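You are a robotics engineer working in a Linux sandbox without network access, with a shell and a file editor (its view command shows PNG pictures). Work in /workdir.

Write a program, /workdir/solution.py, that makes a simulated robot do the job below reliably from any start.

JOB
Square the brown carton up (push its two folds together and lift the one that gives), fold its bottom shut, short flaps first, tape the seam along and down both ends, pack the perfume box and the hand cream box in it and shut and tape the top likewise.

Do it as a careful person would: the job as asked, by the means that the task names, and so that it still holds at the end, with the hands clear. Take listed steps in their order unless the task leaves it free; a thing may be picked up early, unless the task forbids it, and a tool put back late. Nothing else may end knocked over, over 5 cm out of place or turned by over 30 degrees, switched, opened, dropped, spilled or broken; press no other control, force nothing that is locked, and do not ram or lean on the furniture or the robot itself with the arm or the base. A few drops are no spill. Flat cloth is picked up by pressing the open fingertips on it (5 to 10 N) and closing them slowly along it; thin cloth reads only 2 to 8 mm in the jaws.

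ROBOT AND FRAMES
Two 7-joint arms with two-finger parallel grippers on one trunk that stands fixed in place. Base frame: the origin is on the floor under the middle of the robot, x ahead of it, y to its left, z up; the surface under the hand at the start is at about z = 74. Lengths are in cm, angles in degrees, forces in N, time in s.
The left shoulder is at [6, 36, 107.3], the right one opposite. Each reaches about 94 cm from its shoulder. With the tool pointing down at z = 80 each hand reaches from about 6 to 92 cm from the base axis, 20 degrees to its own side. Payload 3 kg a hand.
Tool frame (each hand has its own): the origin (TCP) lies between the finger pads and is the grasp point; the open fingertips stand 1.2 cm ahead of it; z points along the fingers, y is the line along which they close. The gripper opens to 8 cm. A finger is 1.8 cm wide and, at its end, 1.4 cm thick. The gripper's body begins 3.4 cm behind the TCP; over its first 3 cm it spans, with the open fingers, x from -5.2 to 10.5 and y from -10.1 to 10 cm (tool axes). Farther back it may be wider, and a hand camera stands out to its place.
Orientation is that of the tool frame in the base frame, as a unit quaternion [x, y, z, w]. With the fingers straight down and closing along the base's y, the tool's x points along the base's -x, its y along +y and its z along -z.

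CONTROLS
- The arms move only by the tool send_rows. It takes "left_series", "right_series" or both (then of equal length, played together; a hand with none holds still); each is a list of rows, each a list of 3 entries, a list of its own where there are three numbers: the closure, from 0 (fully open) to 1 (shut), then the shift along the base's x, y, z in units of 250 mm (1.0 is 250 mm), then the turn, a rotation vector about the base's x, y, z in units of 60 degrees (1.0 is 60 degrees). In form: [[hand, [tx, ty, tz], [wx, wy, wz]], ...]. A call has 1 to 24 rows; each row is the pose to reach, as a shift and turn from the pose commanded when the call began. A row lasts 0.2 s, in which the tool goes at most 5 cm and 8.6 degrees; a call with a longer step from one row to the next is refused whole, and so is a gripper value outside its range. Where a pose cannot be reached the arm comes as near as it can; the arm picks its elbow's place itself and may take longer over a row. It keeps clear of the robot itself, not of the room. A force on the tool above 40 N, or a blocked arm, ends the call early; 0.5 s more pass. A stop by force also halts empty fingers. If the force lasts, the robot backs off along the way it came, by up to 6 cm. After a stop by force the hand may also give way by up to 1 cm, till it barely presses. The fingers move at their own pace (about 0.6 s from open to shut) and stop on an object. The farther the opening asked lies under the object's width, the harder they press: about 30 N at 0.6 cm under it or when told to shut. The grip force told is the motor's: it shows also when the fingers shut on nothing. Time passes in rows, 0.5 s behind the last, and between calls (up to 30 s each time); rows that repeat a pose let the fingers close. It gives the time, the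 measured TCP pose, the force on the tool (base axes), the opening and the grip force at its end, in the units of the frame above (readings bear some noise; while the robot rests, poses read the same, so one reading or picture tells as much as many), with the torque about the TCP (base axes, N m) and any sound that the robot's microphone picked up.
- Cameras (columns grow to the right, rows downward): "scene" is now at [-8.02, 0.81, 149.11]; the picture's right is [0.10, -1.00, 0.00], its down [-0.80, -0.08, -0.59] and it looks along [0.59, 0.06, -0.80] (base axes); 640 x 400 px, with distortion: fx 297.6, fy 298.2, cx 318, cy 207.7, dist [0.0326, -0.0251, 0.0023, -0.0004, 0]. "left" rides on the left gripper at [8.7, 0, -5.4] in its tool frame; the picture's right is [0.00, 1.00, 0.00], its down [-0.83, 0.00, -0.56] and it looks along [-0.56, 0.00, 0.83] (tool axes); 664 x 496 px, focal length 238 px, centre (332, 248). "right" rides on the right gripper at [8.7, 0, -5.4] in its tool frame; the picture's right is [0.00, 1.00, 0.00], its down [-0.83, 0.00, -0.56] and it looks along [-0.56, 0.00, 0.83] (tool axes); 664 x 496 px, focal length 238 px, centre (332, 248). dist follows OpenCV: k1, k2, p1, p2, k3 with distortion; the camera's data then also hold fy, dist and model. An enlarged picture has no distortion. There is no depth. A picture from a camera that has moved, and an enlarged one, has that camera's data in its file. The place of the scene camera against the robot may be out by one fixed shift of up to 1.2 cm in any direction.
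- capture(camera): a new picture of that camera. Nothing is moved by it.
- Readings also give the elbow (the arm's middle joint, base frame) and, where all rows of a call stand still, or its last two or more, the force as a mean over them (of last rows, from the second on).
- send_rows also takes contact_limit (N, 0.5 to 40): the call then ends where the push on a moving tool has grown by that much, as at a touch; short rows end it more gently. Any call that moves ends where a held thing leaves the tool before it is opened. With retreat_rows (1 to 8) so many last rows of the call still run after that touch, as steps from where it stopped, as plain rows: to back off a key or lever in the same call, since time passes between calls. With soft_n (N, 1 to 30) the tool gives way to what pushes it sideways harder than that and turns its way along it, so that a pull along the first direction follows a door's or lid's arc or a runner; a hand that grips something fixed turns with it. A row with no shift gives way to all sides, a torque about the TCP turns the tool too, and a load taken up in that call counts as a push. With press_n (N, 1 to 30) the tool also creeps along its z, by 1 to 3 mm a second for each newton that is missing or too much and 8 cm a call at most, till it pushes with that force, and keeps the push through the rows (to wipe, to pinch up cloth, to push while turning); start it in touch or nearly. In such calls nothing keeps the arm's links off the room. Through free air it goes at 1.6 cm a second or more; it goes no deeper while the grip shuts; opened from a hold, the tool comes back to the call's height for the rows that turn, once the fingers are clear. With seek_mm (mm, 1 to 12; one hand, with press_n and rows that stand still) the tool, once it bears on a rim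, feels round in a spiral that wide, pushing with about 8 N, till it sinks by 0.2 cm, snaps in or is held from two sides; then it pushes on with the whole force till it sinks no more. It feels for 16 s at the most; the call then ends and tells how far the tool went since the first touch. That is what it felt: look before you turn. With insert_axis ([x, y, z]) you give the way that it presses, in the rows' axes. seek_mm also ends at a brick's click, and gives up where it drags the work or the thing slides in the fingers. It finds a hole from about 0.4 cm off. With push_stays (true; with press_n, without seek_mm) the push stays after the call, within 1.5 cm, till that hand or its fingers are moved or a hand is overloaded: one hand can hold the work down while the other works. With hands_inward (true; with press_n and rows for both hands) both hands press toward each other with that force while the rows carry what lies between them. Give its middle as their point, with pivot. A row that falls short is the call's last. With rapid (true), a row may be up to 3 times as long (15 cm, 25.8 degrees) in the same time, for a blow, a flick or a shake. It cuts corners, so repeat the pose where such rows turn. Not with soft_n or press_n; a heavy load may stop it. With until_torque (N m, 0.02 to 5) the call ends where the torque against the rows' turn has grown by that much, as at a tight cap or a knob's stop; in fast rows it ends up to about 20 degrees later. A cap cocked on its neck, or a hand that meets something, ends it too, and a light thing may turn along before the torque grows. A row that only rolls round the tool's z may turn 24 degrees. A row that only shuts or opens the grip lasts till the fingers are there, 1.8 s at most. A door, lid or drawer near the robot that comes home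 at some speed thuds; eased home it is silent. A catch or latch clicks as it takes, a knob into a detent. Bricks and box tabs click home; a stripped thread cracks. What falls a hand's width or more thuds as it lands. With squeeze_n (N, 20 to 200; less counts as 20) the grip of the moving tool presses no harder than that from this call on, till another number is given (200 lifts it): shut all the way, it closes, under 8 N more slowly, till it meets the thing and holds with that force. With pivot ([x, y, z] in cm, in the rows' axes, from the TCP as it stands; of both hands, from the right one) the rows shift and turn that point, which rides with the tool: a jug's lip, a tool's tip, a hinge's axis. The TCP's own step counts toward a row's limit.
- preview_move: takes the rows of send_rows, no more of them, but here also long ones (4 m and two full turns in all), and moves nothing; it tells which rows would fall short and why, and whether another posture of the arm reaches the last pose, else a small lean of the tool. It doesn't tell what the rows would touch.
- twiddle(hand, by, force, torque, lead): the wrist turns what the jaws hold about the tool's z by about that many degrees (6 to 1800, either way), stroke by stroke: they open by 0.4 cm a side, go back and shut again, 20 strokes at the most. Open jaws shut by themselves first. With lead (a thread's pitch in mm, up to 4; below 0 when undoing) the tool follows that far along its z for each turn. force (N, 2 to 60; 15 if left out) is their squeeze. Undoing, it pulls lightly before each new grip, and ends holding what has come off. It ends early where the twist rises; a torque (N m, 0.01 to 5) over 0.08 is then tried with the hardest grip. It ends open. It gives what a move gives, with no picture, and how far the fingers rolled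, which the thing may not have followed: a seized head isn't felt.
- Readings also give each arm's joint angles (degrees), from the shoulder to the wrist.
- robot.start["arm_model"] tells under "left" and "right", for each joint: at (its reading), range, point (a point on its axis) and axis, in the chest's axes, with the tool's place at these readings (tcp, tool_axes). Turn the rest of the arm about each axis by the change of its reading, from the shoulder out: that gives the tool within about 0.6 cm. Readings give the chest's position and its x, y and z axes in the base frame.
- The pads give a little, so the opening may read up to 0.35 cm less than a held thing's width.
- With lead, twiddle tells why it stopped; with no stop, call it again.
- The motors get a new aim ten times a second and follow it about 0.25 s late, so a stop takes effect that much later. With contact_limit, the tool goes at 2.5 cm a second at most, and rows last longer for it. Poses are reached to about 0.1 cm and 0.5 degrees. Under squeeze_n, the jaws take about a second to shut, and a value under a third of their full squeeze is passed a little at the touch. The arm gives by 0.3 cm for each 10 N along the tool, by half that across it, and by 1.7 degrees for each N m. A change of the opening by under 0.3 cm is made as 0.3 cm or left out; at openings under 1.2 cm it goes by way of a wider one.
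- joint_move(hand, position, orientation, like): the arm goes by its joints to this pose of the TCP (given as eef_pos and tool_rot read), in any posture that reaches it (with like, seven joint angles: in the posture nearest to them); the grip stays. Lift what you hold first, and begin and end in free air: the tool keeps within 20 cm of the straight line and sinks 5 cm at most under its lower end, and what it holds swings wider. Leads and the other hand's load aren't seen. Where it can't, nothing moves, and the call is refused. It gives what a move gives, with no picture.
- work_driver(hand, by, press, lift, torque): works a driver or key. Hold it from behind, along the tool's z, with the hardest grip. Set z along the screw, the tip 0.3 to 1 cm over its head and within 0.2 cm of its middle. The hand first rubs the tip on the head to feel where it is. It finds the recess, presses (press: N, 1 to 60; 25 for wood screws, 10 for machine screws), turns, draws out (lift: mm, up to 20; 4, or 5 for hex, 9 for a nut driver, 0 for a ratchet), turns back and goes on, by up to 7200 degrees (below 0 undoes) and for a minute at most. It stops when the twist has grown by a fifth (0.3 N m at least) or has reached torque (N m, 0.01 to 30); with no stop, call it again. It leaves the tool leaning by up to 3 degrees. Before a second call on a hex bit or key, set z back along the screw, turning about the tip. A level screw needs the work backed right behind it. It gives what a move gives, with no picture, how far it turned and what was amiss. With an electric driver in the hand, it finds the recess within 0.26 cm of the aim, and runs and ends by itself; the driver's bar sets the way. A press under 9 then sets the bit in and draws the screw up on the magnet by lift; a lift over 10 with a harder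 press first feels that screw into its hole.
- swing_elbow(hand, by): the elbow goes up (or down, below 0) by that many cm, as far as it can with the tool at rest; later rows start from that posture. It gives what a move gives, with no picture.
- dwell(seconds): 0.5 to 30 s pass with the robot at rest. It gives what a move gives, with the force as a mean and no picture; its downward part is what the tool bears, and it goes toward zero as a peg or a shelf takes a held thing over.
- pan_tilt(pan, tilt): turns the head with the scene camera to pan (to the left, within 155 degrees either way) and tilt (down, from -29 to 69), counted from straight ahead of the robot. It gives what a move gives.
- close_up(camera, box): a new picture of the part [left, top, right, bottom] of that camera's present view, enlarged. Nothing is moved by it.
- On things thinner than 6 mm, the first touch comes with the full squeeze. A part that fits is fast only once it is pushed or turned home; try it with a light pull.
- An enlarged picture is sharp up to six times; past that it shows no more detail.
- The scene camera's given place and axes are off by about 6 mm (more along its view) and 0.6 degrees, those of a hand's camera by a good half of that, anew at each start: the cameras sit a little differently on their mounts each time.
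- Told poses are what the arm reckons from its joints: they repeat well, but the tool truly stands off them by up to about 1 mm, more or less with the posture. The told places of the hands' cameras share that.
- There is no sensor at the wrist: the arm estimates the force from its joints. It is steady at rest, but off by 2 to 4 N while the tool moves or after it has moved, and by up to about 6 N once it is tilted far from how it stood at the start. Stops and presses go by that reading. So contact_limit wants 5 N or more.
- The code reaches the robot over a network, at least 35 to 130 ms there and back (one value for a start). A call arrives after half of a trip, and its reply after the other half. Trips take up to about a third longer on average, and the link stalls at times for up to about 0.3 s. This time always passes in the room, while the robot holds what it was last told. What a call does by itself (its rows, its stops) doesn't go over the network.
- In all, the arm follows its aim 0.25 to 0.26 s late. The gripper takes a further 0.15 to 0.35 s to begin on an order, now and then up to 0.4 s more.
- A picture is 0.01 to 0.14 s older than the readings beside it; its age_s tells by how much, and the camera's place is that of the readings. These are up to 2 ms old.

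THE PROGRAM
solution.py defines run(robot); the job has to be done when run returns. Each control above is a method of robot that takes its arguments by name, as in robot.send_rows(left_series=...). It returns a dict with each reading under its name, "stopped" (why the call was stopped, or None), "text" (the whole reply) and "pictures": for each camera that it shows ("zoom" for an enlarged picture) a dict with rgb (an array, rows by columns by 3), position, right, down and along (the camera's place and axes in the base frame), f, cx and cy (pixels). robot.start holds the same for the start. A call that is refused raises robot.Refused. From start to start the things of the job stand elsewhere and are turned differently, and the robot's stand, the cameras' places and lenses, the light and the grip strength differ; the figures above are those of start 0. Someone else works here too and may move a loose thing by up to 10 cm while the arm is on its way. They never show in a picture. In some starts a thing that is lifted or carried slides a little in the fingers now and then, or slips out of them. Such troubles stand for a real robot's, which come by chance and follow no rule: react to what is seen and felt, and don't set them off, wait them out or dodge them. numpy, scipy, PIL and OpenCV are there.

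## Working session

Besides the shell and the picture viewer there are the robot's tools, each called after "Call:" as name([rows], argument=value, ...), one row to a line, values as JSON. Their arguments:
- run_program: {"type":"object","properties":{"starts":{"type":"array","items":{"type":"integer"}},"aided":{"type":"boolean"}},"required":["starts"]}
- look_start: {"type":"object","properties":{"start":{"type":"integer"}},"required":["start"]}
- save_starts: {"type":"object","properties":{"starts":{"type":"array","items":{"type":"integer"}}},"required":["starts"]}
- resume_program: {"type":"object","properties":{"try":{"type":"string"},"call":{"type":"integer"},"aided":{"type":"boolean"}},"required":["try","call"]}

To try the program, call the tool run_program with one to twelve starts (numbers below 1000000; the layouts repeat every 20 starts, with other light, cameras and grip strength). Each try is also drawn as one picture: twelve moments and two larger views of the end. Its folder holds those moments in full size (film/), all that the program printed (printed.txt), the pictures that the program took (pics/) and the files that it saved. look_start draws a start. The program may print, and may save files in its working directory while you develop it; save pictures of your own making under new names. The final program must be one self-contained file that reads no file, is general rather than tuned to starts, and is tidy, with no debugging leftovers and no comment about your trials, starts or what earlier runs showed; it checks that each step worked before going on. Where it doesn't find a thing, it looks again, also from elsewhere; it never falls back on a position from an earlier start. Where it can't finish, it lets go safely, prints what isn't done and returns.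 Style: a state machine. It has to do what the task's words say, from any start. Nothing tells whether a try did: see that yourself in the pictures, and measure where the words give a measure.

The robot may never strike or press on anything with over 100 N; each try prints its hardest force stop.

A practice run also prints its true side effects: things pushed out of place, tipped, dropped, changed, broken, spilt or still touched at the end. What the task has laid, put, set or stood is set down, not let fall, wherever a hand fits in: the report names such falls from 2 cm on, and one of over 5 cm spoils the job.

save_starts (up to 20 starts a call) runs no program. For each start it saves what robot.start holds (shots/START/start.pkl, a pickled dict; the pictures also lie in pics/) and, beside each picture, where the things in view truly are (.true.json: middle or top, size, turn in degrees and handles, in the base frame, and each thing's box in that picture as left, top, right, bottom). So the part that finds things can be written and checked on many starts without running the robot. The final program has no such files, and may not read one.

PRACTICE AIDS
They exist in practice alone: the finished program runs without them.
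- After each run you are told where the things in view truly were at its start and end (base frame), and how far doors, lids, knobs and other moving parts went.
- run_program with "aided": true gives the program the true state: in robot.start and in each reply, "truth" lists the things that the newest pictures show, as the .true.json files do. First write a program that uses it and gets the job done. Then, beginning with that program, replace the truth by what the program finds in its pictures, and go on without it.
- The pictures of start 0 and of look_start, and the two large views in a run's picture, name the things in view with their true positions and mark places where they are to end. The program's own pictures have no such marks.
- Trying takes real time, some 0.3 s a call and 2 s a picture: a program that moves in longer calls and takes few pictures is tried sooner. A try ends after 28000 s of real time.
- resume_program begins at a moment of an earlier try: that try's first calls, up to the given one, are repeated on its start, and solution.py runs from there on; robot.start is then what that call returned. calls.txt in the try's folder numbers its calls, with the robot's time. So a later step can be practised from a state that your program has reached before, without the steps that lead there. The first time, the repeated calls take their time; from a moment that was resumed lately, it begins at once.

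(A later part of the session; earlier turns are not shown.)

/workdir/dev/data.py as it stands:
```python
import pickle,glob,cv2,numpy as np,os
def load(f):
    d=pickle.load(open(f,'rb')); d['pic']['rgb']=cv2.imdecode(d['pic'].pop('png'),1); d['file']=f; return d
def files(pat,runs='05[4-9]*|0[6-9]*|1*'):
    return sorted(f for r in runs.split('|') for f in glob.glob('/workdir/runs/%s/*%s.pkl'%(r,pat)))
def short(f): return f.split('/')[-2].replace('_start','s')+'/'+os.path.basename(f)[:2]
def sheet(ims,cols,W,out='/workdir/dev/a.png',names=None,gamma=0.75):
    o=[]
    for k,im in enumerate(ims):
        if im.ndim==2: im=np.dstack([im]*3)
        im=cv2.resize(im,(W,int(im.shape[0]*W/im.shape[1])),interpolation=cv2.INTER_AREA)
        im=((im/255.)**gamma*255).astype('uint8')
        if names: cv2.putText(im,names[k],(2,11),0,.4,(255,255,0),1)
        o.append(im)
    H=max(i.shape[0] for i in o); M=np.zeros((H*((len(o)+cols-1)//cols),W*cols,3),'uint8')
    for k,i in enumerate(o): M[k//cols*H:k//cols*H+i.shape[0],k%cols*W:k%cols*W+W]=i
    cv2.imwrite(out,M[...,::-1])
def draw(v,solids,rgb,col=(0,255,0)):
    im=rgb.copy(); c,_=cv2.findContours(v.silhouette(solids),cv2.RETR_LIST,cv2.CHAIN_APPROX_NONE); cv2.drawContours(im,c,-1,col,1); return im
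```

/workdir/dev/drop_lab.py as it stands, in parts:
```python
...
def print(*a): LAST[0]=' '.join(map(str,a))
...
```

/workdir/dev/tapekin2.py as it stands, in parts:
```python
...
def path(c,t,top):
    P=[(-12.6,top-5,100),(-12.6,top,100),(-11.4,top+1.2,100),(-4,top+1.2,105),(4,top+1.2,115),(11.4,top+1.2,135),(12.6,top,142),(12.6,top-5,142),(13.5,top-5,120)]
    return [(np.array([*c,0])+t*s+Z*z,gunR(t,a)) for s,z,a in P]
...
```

View /workdir/runs/114_start216/film.png

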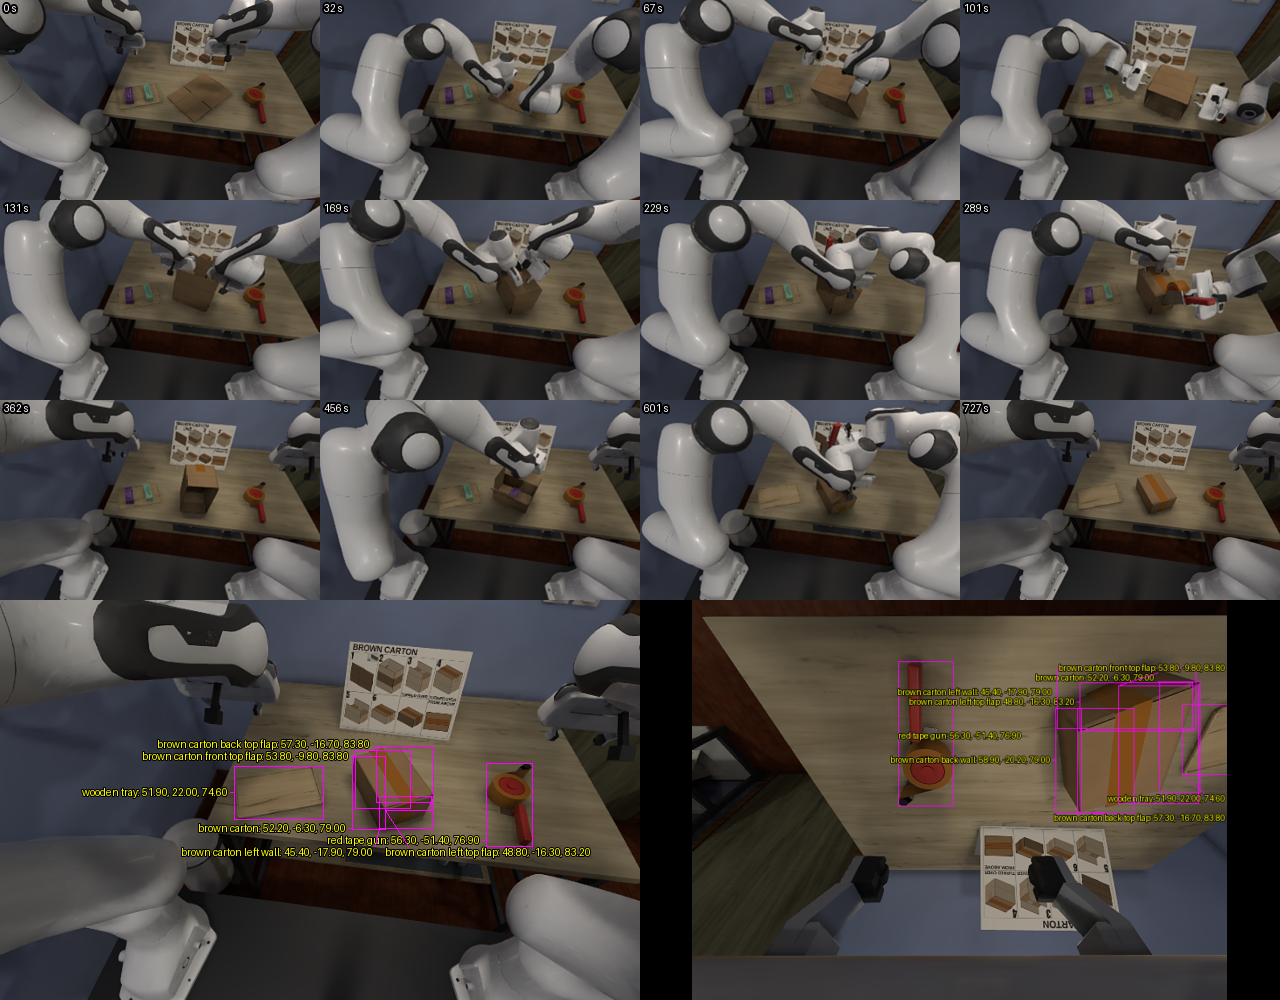

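```bash
cd /workdir; cat runs/114_start216/pics/177_right.json | head -40; cat > dev/proof.py <<'EOF'
"""contact sheet for final-build runs: bottom (near, far), contents, top (near, far)"""
import sys; sys.path.insert(0,'/workdir/dev')
from data import *
import json
ims=[];names=[]
def rd(f): return cv2.imread(f)[...,::-1]
def mid(im,k=.33,up=.8,dn=1.0):
    h,w=im.shape[:2]; k=min(h,w)*k
    return cv2.resize(im[max(0,int(h/2-k*up)):int(h/2+k*dn),int(w/2-k):int(w/2+k)],(300,270),interpolation=cv2.INTER_AREA)
for r in sys.argv[1:]:
  for d in sorted(glob.glob('/workdir/runs/'+r)):
    al=sorted(glob.glob(d+'/pics/*.png'),key=lambda f:int(os.path.basename(f).split('_')[0]))
    kind=[os.path.basename(f).split('_')[1][:-4] for f in al]
    checks=[]
    for i in range(4,len(al)):
        if kind[i-3:i+1]==['zoom','left','right','right']:
            j=json.load(open(al[i][:-4]+'.json')); 
            prev=json.load(open(al[i-4][:-4]+'.json'))
            if kind[i-4]=='right' and kind[i-5]=='right' and j['position'][1]>-30: checks.append(i)
    lefts=[i for i in range(len(al)-1) if kind[i]=='left' and kind[i+1]!='right']
    packed=next(i for i in range(lefts[-1],len(al)) if kind[i]=='zoom')
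    tag=d.split('start')[-1]
    print(tag,[os.path.basename(al[i]) for i in checks],os.path.basename(al[packed]))
    b=[i for i in checks if i<packed][-1]; t=checks[-1]
    for i,nm in((b,'bottom'),(t,'top')):
        ims+=[mid(rd(al[i-3])),cv2.resize(rd(al[i])[190:390,225:445],(300,270))]; names+=[tag+' '+nm,'far wall']
        if nm=='bottom': ims.append(mid(rd(al[packed]),.36,.9,.9)); names.append('packed')
sheet(ims,5,230,names=names,gamma=.6)
EOF
python3 dev/proof.py '114_*'
```

```text
{"position": [77.24, -2.67, 101.71], "right": [0.4213, -0.9069, -0.0035], "down": [-0.7489, -0.3501, 0.5627], "along": [-0.5115, -0.2345, -0.8267], "f": 238.4, "cx": 332.0, "cy": 248.0, "age_s": 0.048}201 ['441_right.png'] 302_zoom.pngTraceback (most recent call last):
  File "/workdir/dev/proof.py", line 24, in <module>
    b=[i for i in checks if i<packed][-1]; t=checks[-1]
      ~~~~~~~~~~~~~~~~~~~~~~~~~~~~~~~^^^^
IndexError: list index out of range
```

```bash
cd /workdir; sed -i "s/if kind\[i-4\]=='right' and kind\[i-5\]=='right' and j\['position'\]\[1\]>-30: checks.append(i)/if j['position'][0]>66 and j['position'][2]<112 and j['along'][0]<-.2 and j['position'][1]>-30: checks.append(i)/" dev/proof.py; python3 dev/proof.py '114_*'
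```

```text
201 ['209_right.png', '441_right.png'] 302_zoom.png
203 ['178_right.png', '363_right.png'] 272_zoom.png
215 ['190_right.png', '434_right.png'] 283_zoom.png
216 ['177_right.png', '364_right.png'] 271_zoom.png
217 ['180_right.png', '368_right.png'] 276_zoom.png
219 ['178_right.png', '365_right.png'] 271_zoom.png
```

View /workdir/dev/a.png

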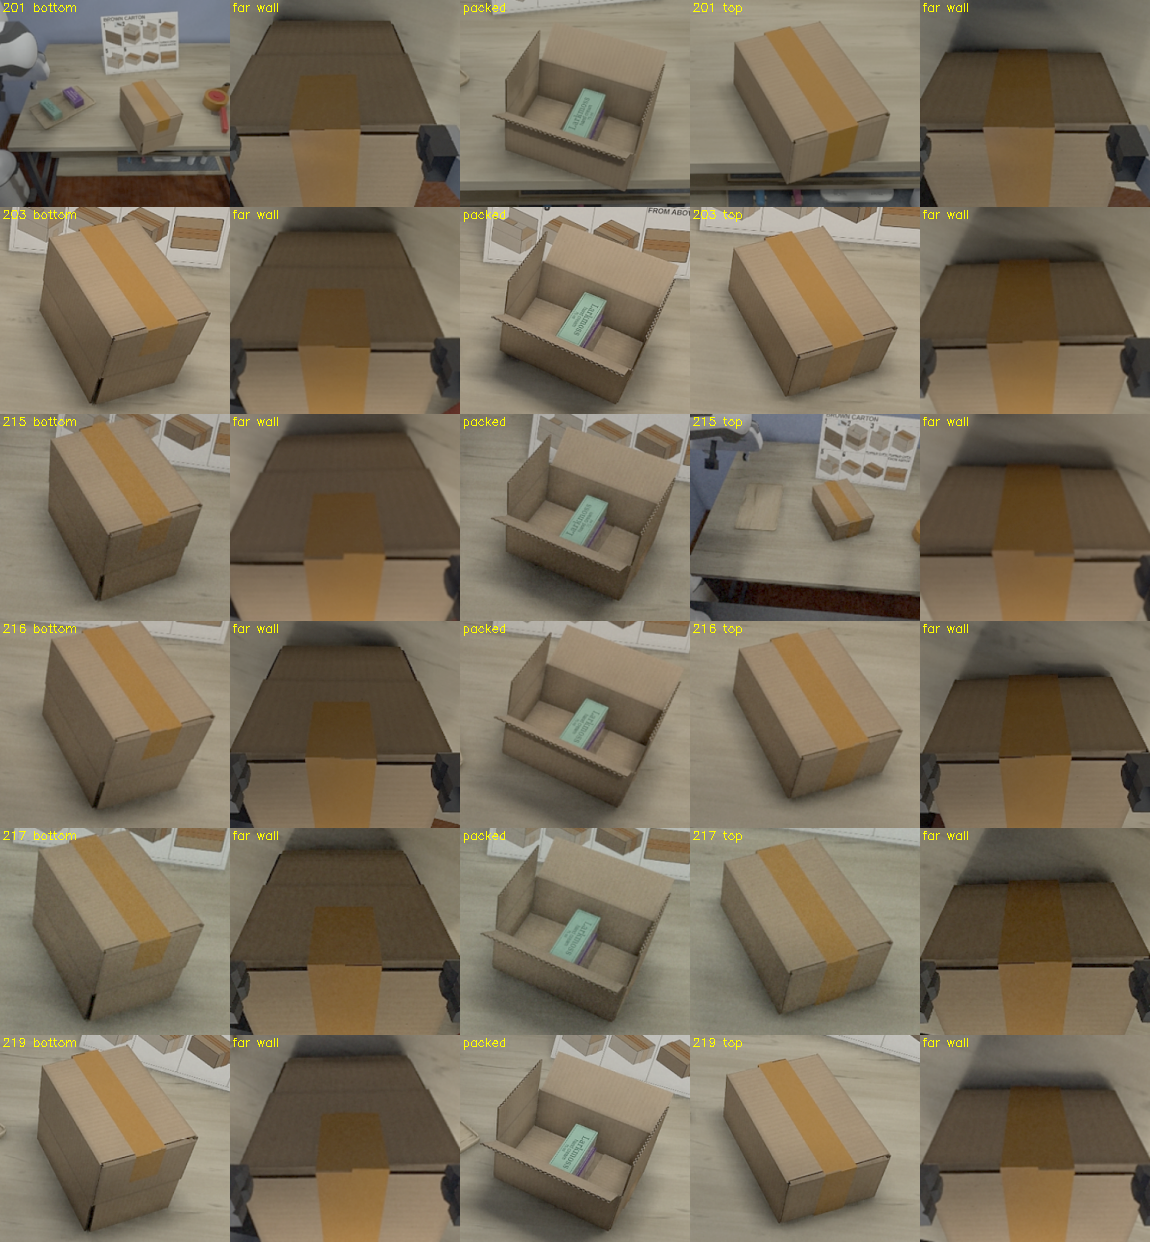

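```bash
cd /workdir; cat runs/114_start201/printed.txt; ls runs/114_start215/pics | grep png | tr '\n' ' '; echo; grep -n "def fetch_gun" -B45 -A75 solution.py
```

```text
return_gun: stopped in row 9 (right hand): the held thing left the tool; the commanded pose is now the measured one
take_gun: stopped in row 12 (right hand): the held thing left the tool; the commanded pose is now the measured one
The carton is packed and taped.
000_left.png 000_right.png 000_scene.png 004_zoom.png 005_left.png 006_right.png 008_zoom.png 009_left.png 010_right.png 011_zoom.png 012_zoom.png 013_left.png 014_right.png 015_zoom.png 016_zoom.png 017_left.png 018_right.png 019_zoom.png 021_left.png 022_right.png 023_zoom.png 026_left.png 027_right.png 034_left.png 035_right.png 038_left.png 039_right.png 045_left.png 046_right.png 050_left.png 051_right.png 073_zoom.png 074_left.png 075_right.png 088_zoom.png 089_left.png 090_right.png 101_zoom.png 102_left.png 103_right.png 118_zoom.png 119_left.png 120_right.png 121_zoom.png 122_left.png 123_right.png 126_right.png 171_right.png 180_right.png 184_zoom.png 185_left.png 186_right.png 190_right.png 203_zoom.png 204_left.png 205_right.png 216_zoom.png 217_left.png 218_right.png 232_zoom.png 233_left.png 234_right.png 235_zoom.png 236_left.png 237_right.png 238_zoom.png 241_left.png 253_left.png 258_zoom.png 259_left.png 260_right.png 261_zoom.png 262_left.png 263_right.png 264_zoom.png 267_left.png 279_left.png 283_zoom.png 284_left.png 285_right.png 295_zoom.png 296_left.png 297_right.png 310_zoom.png 311_left.png 312_right.png 313_zoom.png 314_left.png 315_right.png 317_right.png 358_right.png 367_zoom.png 368_left.png 369_right.png 370_zoom.png 371_left.png 372_right.png 385_zoom.png 386_left.png 387_right.png 388_zoom.png 389_left.png 390_right.png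 399_zoom.png 400_left.png 401_right.png 402_zoom.png 403_left.png 404_right.png 412_zoom.png 413_left.png 414_right.png 415_zoom.png 416_left.png 417_right.png 426_zoom.png 427_left.png 428_right.png 429_zoom.png 430_left.png 431_right.png 434_right.png 
1524-        self.grip_handle(200)
1525-        arms.move('right', gun_raising(gun), step=2)
1526-        if not self.on_handle():
1527-            raise Trouble('the tape gun has turned in the fingers')
1528-        return self.tape
1529-
1530-    def tape(self):
1531-        """Roll the tape up the far wall, along the seam and down the near wall, and cut it."""
1532-        roller = self.roller
1533-        self.expect(self.carton, long=90)
1534-        roller.go_behind()
1535-        self.press_flaps(7.5, 12, 7)
1536-        roller.check_grip()
1537-        roller.climb_far_wall()
1538-        roller.start_seam()
1539-        self.release_flaps()
1540-        roller.finish_seam()
1541-        self.press_flaps(-6, 0, 5)
1542-        roller.descend_near_wall()
1543-        roller.cut()
1544-        roller.go_aside()
1545-        return self.return_gun
1546-
1547-    def return_gun(self):
1548-        self.lay_gun_down()
1549-        self.release_flaps()
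1550-        if not self.eyes.from_hands(['right'], 'gun', gun_model(), self.gun_home).near(self.gun_home, 3.5, 20):
1551-            raise Trouble('the tape gun is not back in its place')
1552-        self.gun_away = False
1553-        return self.inspect
1554-
1555-    def lay_gun_down(self):
1556-        """Lay the gun in its place, or on the lay-by if it stands too far out of the hand for that."""
1557-        arms = self.arms
1558-        slide = gun_slide(self.eyes.take('right'), arms.pose('right'))
1559-        way = gun_lowering(self.layby, slide) if slide > 2.8 else gun_raising(self.gun_home)[::-1]
1560-        start, pose = way[0].up(2.5), arms.aim['right']
1561-        arms.move('right', [pose.at_height(max(pose.p[2], start.p[2])), start])
1562-        arms.move('right', [pose.up(1.5) for pose in way], step=2, contact_limit=15)
1563-        if arms.aim['right'].p[2] > TABLE + 9:
1564-            raise Trouble('the tape gun met the table too soon')
1565-        arms.touch('right', -Z, 2.5, step=0.15)
1566-        arms.grip('right', 0.2)
1567-        arms.move('right', [arms.aim['right'].up(9)])
1568-
1569:    def fetch_gun(self):
1570-        """Push a fallen gun over if it stands on edge, else slide it by its roll to its place or to be flipped."""
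1571-        roll, gun, _ = self.eyes.gun(self.solids)
1572-        model, room = gun_model(roll), self.room.round_carton(self.carton, self.stage, 'gun')
1573-        point = np.append(model[0].mean(0)[:2], model[0][:, 2].max())
1574-        goal = self.layby if roll else self.gun_home
1575-        self.gun_away = True
1576-        if roll % 180:
1577-            goals = [gun.moved(0, 9 * side) for side in (np.sign(roll), -np.sign(roll))]
1578-            goal = max(goals, key=lambda goal: min(room.clearance(np.vstack(placed(model, goal))), 1))
1579-            self.slide(*room.stroke([gun.toward(goal, k / 3) for k in range(4)], point), 1.0)
1580-        elif not gun.near(goal, 3.5, 20):
1581-            self.slide(*room.stroke(room.route(model, gun, goal), point), 0.4)
1582-        elif roll:
1583-            return self.flip_gun(gun)
1584-        else:
1585-            self.gun_away = False
1586-            return self.decide()
1587-        return self.inspect
1588-
1589-    def flip_gun(self, gun):
1590-        arms, (grip, *way) = self.arms, gun_flipping(gun)
1591-        arms.closure['right'] = 0.2
1592-        arms.move('right', [grip.up(28), grip.up(9)])
1593-        arms.ease('right', [grip])
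1594-        self.grip_handle(20)
1595-        with suppress(Trouble):
1596-            arms.move('right', way, step=1.5, hold=1)
1597-        return self.put_down
1598-
1599-    def slide(self, hand, poses, closure):
1600-        """Press the fingertips on a thing and lead it through these poses."""
1601-        arms = self.arms
1602-        arms.closure[hand] = closure
1603-        arms.move(hand, [poses[0].at_height(106), poses[0].up(12)])
1604-        arms.ease(hand, [poses[0].up(2)])
1605-        arms.move(hand, [arms.aim[hand]], hold=14, press_n=7)
1606-        sunk = poses[0].p[2] - arms.aim[hand].p[2]
1607-        if sunk > 2:
1608-            raise Trouble('the %s fingers found nothing to press on' % hand)
1609-        arms.move(hand, [pose.up(-sunk) for pose in poses], step=1.2, hold=1, press_n=7)
1610-
1611-    # ---- packing
1612-
1613-    def open_top(self):
1614-        """Turn the carton to the left arm and bend its long flaps outward to make room for the hand."""
1615-        self.swivel_by_flaps(self.station)
1616-        self.expect(self.carton, long=SPREAD)
1617-        self.on_long_flaps([(0, 2), (0, 2, 11)])
1618-        self.on_long_flaps([(0, 1.2, 11), (0, 1.2, 5.5)], face=-1)
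1619-        self.on_long_flaps([(angle, 0, 5.5) for angle in np.linspace(0, -95, 17)], face=-1, hold=5)
1620-        self.on_long_flaps([(angle, 0.2, 5.5) for angle in np.linspace(-95, -35, 5)] + [(-20, 0, 12)], face=-1)
1621-        return self.inspect
1622-
1623-    @property
1624-    def next_box(self):
1625-        """The next box to pack, its spot across the middle of the carton, and the height of what it will lie on."""
1626-        floor = CARD + sum(GOODS[name][2] for name in self.packed)
1627-        return list(GOODS)[len(self.packed)], self.carton.moved(yaw=-270), floor
1628-
1629-    def pack(self):
1630-        """Lay the next box across the middle of the carton, where the short flaps sweep past it."""
1631-        arms, name = self.arms, self.next_box[0]
1632-        box = self.eyes.box(name, self.solids).facing(75)
1633-        room = self.room.round_carton(self.carton, self.stage, name, *self.packed)
1634-        if room.clearance(box.at()[None]) > 0 > room.clearance(gripping_points(name, box)):
1635-            return self.clear_box(room, name, box)
1636-        arms.swing('left', box_pose(name, box).at_height(101), [8.0, 12.0, 8.0, 115.0, -5.0, 55.0, box.yaw - 165])
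1637-        arms.move('left', [box_pose(name, box).up(9)])
1638-        self.box_home = box_pose(name, self.eyes.from_hands(['left'], name, box_model(name), box))
1639-        self.lift_box(name, self.box_home)
1640-        self.carry_box(box_pose(*self.next_box))
1641-        return self.check_box
1642-
1643-    def clear_box(self, room, name, box):
1644-        """Slide a box that has fallen beside the tray to where the hand can grip it."""
```

View /workdir/runs/114_start215/film.png

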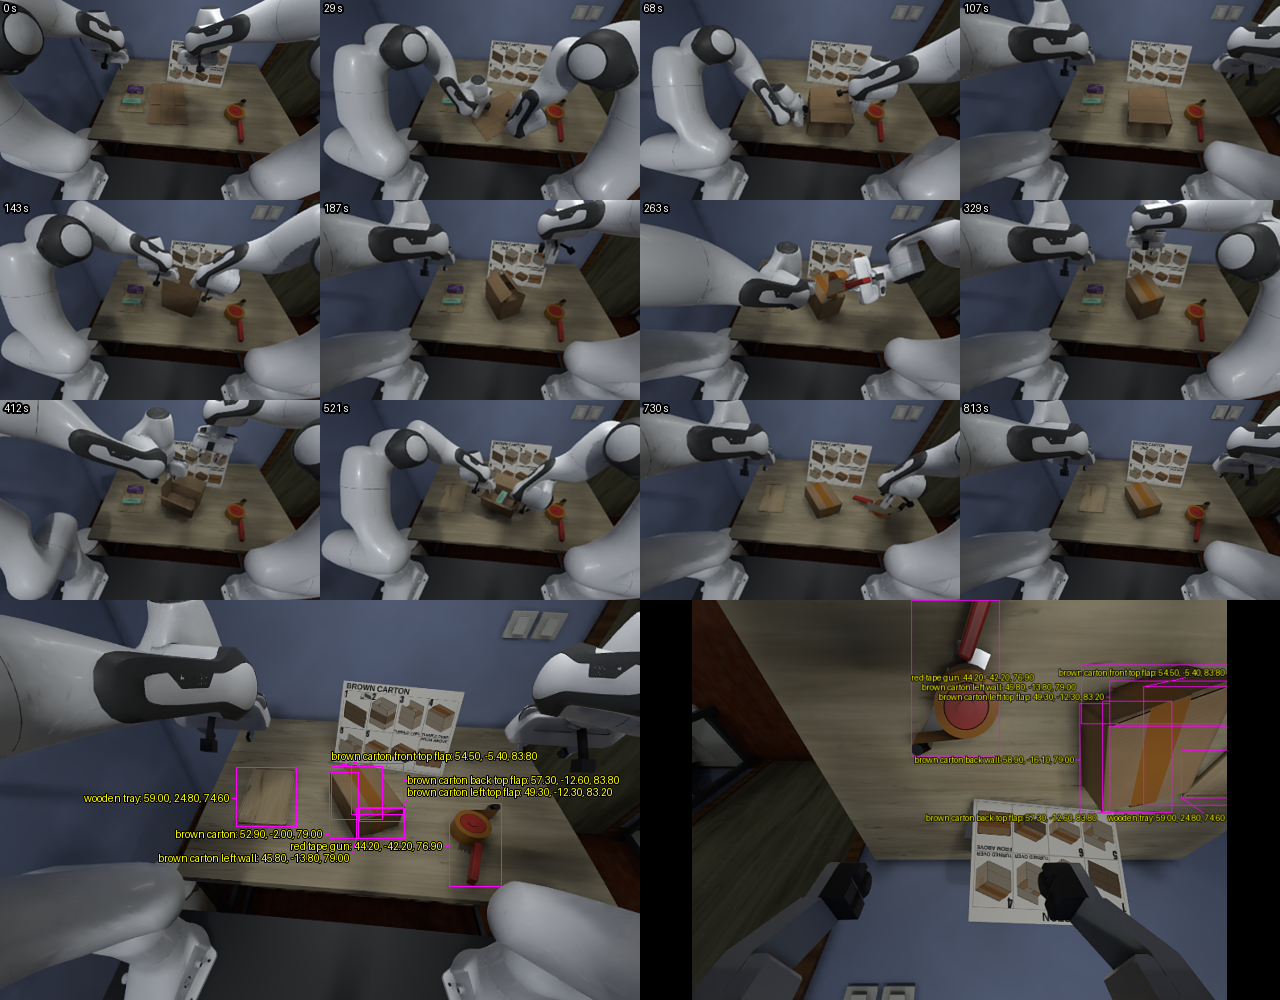

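```bash
cd /workdir; sed -n '358,430p' runs/114_start215/calls.txt | awk '{printf "%s %s %s | ", $1,$2,$4}'; echo; python3 - <<'EOF'
import sys; sys.path.insert(0,'dev')
from data import *
d='runs/114_start215/pics/'
n=['367_zoom','370_zoom','372_right','385_zoom','388_zoom','390_right','399_zoom','402_zoom','404_right','412_zoom','415_zoom','426_zoom']
sheet([cv2.imread(d+k+'.png')[...,::-1] for k in n],4,300,names=n,gamma=.6)
EOF
```

```text
358 735.8 capture | 359 745.3 send_rows | 360 750.0 send_rows | 361 753.6 send_rows | 362 756.3 send_rows | 363 758.1 send_rows | 364 758.8 joint_move | 365 760.5 joint_move | 366 760.6 close_up | 367 760.6 capture | 368 760.7 capture | 369 761.1 close_up | 370 761.1 capture | 371 761.2 capture | 372 771.6 send_rows | 373 776.4 send_rows | 374 779.9 send_rows | 375 785.1 send_rows | 376 787.0 send_rows | 377 787.8 joint_move | 378 792.4 joint_move | 379 792.4 close_up | 380 792.5 capture | 381 792.5 capture | 382 792.9 close_up | 383 793.0 capture | 384 793.0 capture | 385 804.7 send_rows | 386 806.8 send_rows | 387 806.9 capture | 388 808.8 send_rows | 389 813.3 joint_move | 
```

View /workdir/dev/a.png

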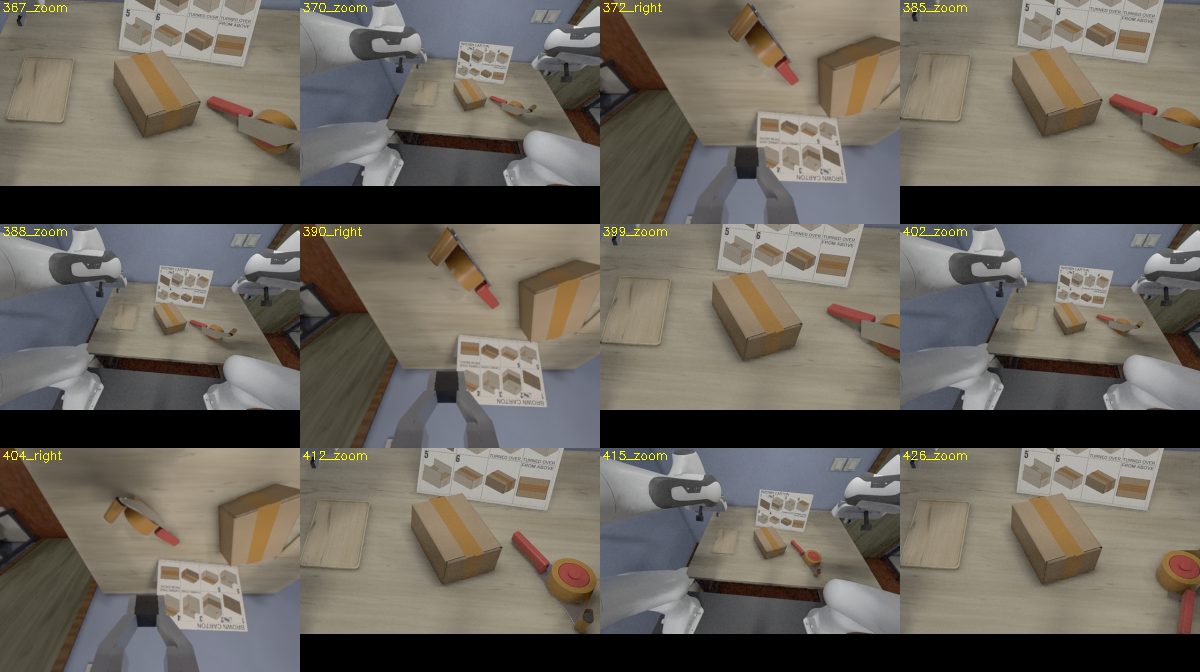

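```bash
cd /workdir; sed -n '318,358p' runs/114_start215/calls.txt | awk '{printf "%s %s %s | ", $1,$2,$4}'; echo; grep -n "def stroke" -A32 solution.py; grep -n "def ease" -A14 solution.py; grep -n "def gun_model" -A22 solution.py; grep -n "    def gun" -A32 solution.py
```

```text
318 676.1 joint_move | 319 678.4 joint_move | 320 679.3 send_rows | 321 680.1 joint_move | 322 680.8 joint_move | 323 680.9 close_up | 324 680.9 capture | 325 681.0 capture | 326 681.7 close_up | 327 681.8 capture | 328 681.8 capture | 329 691.8 send_rows | 330 696.6 send_rows | 331 700.1 send_rows | 332 701.2 send_rows | 333 702.5 send_rows | 334 704.1 send_rows | 335 705.0 joint_move | 336 706.7 joint_move | 337 707.6 send_rows | 338 708.4 joint_move | 339 709.1 joint_move | 340 709.2 close_up | 341 709.2 capture | 342 709.3 capture | 343 709.7 close_up | 344 709.7 capture | 345 709.8 capture | 346 719.4 send_rows | 347 724.1 send_rows | 348 727.7 send_rows | 349 730.4 send_rows | 350 732.3 send_rows | 351 733.1 joint_move | 352 735.0 joint_move | 353 735.1 close_up | 354 735.2 capture | 355 735.2 capture | 356 735.6 close_up | 357 735.7 capture | 358 735.8 capture | 
863:    def stroke(self, route, point):
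864-        """The hand that can follow a point of a thing farthest along its route, and its poses.
865-
866-        Where the point is out of reach, the fingers press a little before or behind it.
867-        """
868-        def follow(hand, swivel, lean, nearer):
869-            poses, gaps, camera = [], [], Leg.MIDDLE_YAW[hand] + swivel - route[0].yaw
870-            for spot in route:
871-                pose = sliding_pose(spot, point - heading(-route[0].yaw) * nearer, camera, lean)
872-                gap = self.clearance(np.vstack([points_of([pose]), forearm_points(hand, pose)]))
873-                if (abs(swivel + spot.yaw - route[0].yaw) > 120 or not in_reach(hand, pose)
874-                        or pose.p[1] * SIDE[hand] > 14 or gap < 0.5):
875-                    break
876-                poses.append(pose)
877-                gaps.append(min(gap, 3))
878-            strain = abs(lean) / 15 + abs(swivel) / 300 + 2 * abs(nearer)
879-            return len(poses) + (np.mean(gaps or 0) - strain) / 5, hand, poses
880-        ways = itertools.product(HANDS, range(-120, 121, 15), (0, 12, -12, 20, -20, 28, -28), (0, 2.2, -2.2))
881-        _, hand, poses = max((follow(*way) for way in ways), key=lambda stroke: stroke[0])
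882-        if len(poses) < 2:
883-            raise Trouble('neither hand has room there')
884-        return hand, poses
885-
886-
887-# ---------------------------------------------------------------- looking
888-
889-Sight = namedtuple('Sight', 'kind spot views')
890-
891-
892-class Eyes:
893-    """Takes the pictures and finds the things in them."""
894-
895-    def __init__(self, robot):
275:    def ease(self, hand, poses):
276-        """Go slowly through poses near things, where nothing should be met."""
277-        if self.move(hand, poses, step=0.5, hold=1, contact_limit=12):
278-            raise Trouble('the %s hand met something on its way' % hand)
279-
280-    def park(self, *hands):
281-        """Lift the hands clear and bring the arms to their resting posture, out of the scene's view."""
282-        hands = hands or HANDS
283-        paths = {}
284-        for hand in hands:
285-            lifted, goal = self.aim[hand].at_height(max(self.aim[hand].p[2], self.CLEAR_HEIGHT)), self.PARK[hand].p
286-            paths[hand] = [lifted, lifted.by(0.2 * (goal - lifted.p))]
287-        with suppress(Trouble):
288-            self.play(paths)
289-        for hand in hands:
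351:def gun_model(roll=0):
352-    """The tape gun on the table, rolled about its length; on edge it rests on the end of its handle."""
353-    solids = [cylinder(GUN_ROLL, GUN_ROLL_RADIUS, 2.4),
354-              block(np.linspace(*GUN_HANDLE_X, 9), GUN_GRIP[1] + np.array([-0.5, 0.5]) * GUN_HANDLE, (-1.15, 1.15)),
355-              cylinder(GUN_ROLLER, GUN_ROLLER_RADIUS, 2.2),
356-              *(np.array([(x, y, z) for x, y in strip for z in (-2.4, 2.4)]) for strip in GUN_TAPE),
357-              np.array([(x, y, -2.6) for x, y in GUN_PLATE]).view(Screen)]
358-    R = turn(Y, -np.interp(roll, [-180, -90, 0, 90, 180], [0, 19.5, 0, 6.9, 0])) @ turn(X, roll)
359-    foot = (np.vstack(solids) @ R[2]).min() - 0.3 * abs(R[2, 2])
360-    return [points @ R.T - Z * foot for points in solids]
361-
362-
363-def box_model(name, floor=TRAY_FLOOR - TABLE):
364-    length, width, height = GOODS[name]
365-    return [block(np.linspace(-length / 2, length / 2, 7), (-width / 2, width / 2), (floor, floor + height))]
366-
367-
368-def placed(model, spot):
369-    R = turn(Z, spot.yaw)
370-    return [points @ R.T + spot.at() for points in model]
371-
372-
373-# Ranges of log(R / G) and log(G / B), counted from those of the bare table.
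994:    def gun(self, carton=()):
995-        """How far the tape gun is rolled over, and its spot."""
996-        models = {roll: gun_model(roll) for roll in range(-135, 181, 45)}
997-        return self.search('tape gun', 'gun', models, range(0, 360, 15), carton)
998-
999-    def box(self, name, carton=()):
1000-        rough = self.search(name, name, {0: box_model(name)}, range(0, 180, 45), carton).spot
1001-        return self.near([self.take('scene', outline(rough, 1, 1))], name, box_model(name), rough) or rough
1002-
1003-    def carton(self, expected):
1004-        """Which of the expected stages the carton is in, and where; each is given with its likely spot."""
1005-        models = {stage: carton_model(*stage) for stage in expected}
1006-        points = np.vstack([np.vstack(placed(models[stage], spot)) for stage, spot in expected.items()])
1007-        views = [self.take('scene', points)] + [self.take(hand) for hand in HANDS]
1008-        guesses = {stage: [spot.moved(yaw=yaw) for yaw in (0, -30, 30)] for stage, spot in expected.items()}
1009-        yaws = [spot.yaw + yaw for spot in expected.values() for yaw in (0, -45, 45)]
1010-        return self.best(views, 'carton', models, guesses) or self.search('carton', 'carton', models, yaws)
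1011-
1012-
1013-def gun_slide(view, pose):
1014-    """How far the held gun may have slid; from about 2 cm on, the end of its handle shows to the hand's camera."""
1015-    length = GUN_GRIP[0] - GUN_HANDLE_X[0]
1016-    points = block(np.arange(0, length, 0.25), np.arange(-3, 3.1, 0.5), [0.6])
1017-    labels = cv2.connectedComponents(view.mask('handle').astype(np.uint8))[1]
1018-    labels = np.nan_to_num(view.sample(labels, points @ pose.R.T + pose.p)).astype(int)
1019-    between_jaws = labels[(points[:, 0] < 2) & (np.abs(points[:, 1]) < 1)]
1020-    handle = 1 + np.bincount(between_jaws, minlength=2)[1:].argmax()
1021-    return length - points[labels == handle, 0].max(initial=0)
1022-
1023-
1024-def wall_angle(views, tube):
1025-    """The angle at which the lying carton's short walls stand, and its spot.
1026-
```

```bash
cd /workdir; ls runs/114_start215/film; python3 - <<'EOF'
import sys; sys.path.insert(0,'dev')
from data import *
d='runs/114_start215/'
f=sorted(glob.glob(d+'film/10_*'))[0]
im=cv2.imread(f)[...,::-1]; print(im.shape)
a=im[120:290,330:560]
b=cv2.imread(d+'pics/370_zoom.png')[...,::-1]; print(b.shape)
h,w=b.shape[:2]
c=cv2.imread(d+'pics/372_right.png')[...,::-1]
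sheet([a,b[int(h*.42):int(h*.72),int(w*.57):int(w*.83)],c[0:250,200:540]],3,400,gamma=.6)
EOF
```

```text
00_0s.png
01_29s.png
02_68s.png
03_107s.png
04_143s.png
05_187s.png
06_263s.png
07_329s.png
08_412s.png
09_521s.png
10_730s.png
11_813s.png
(400, 640, 3)
(397, 640, 3)
```

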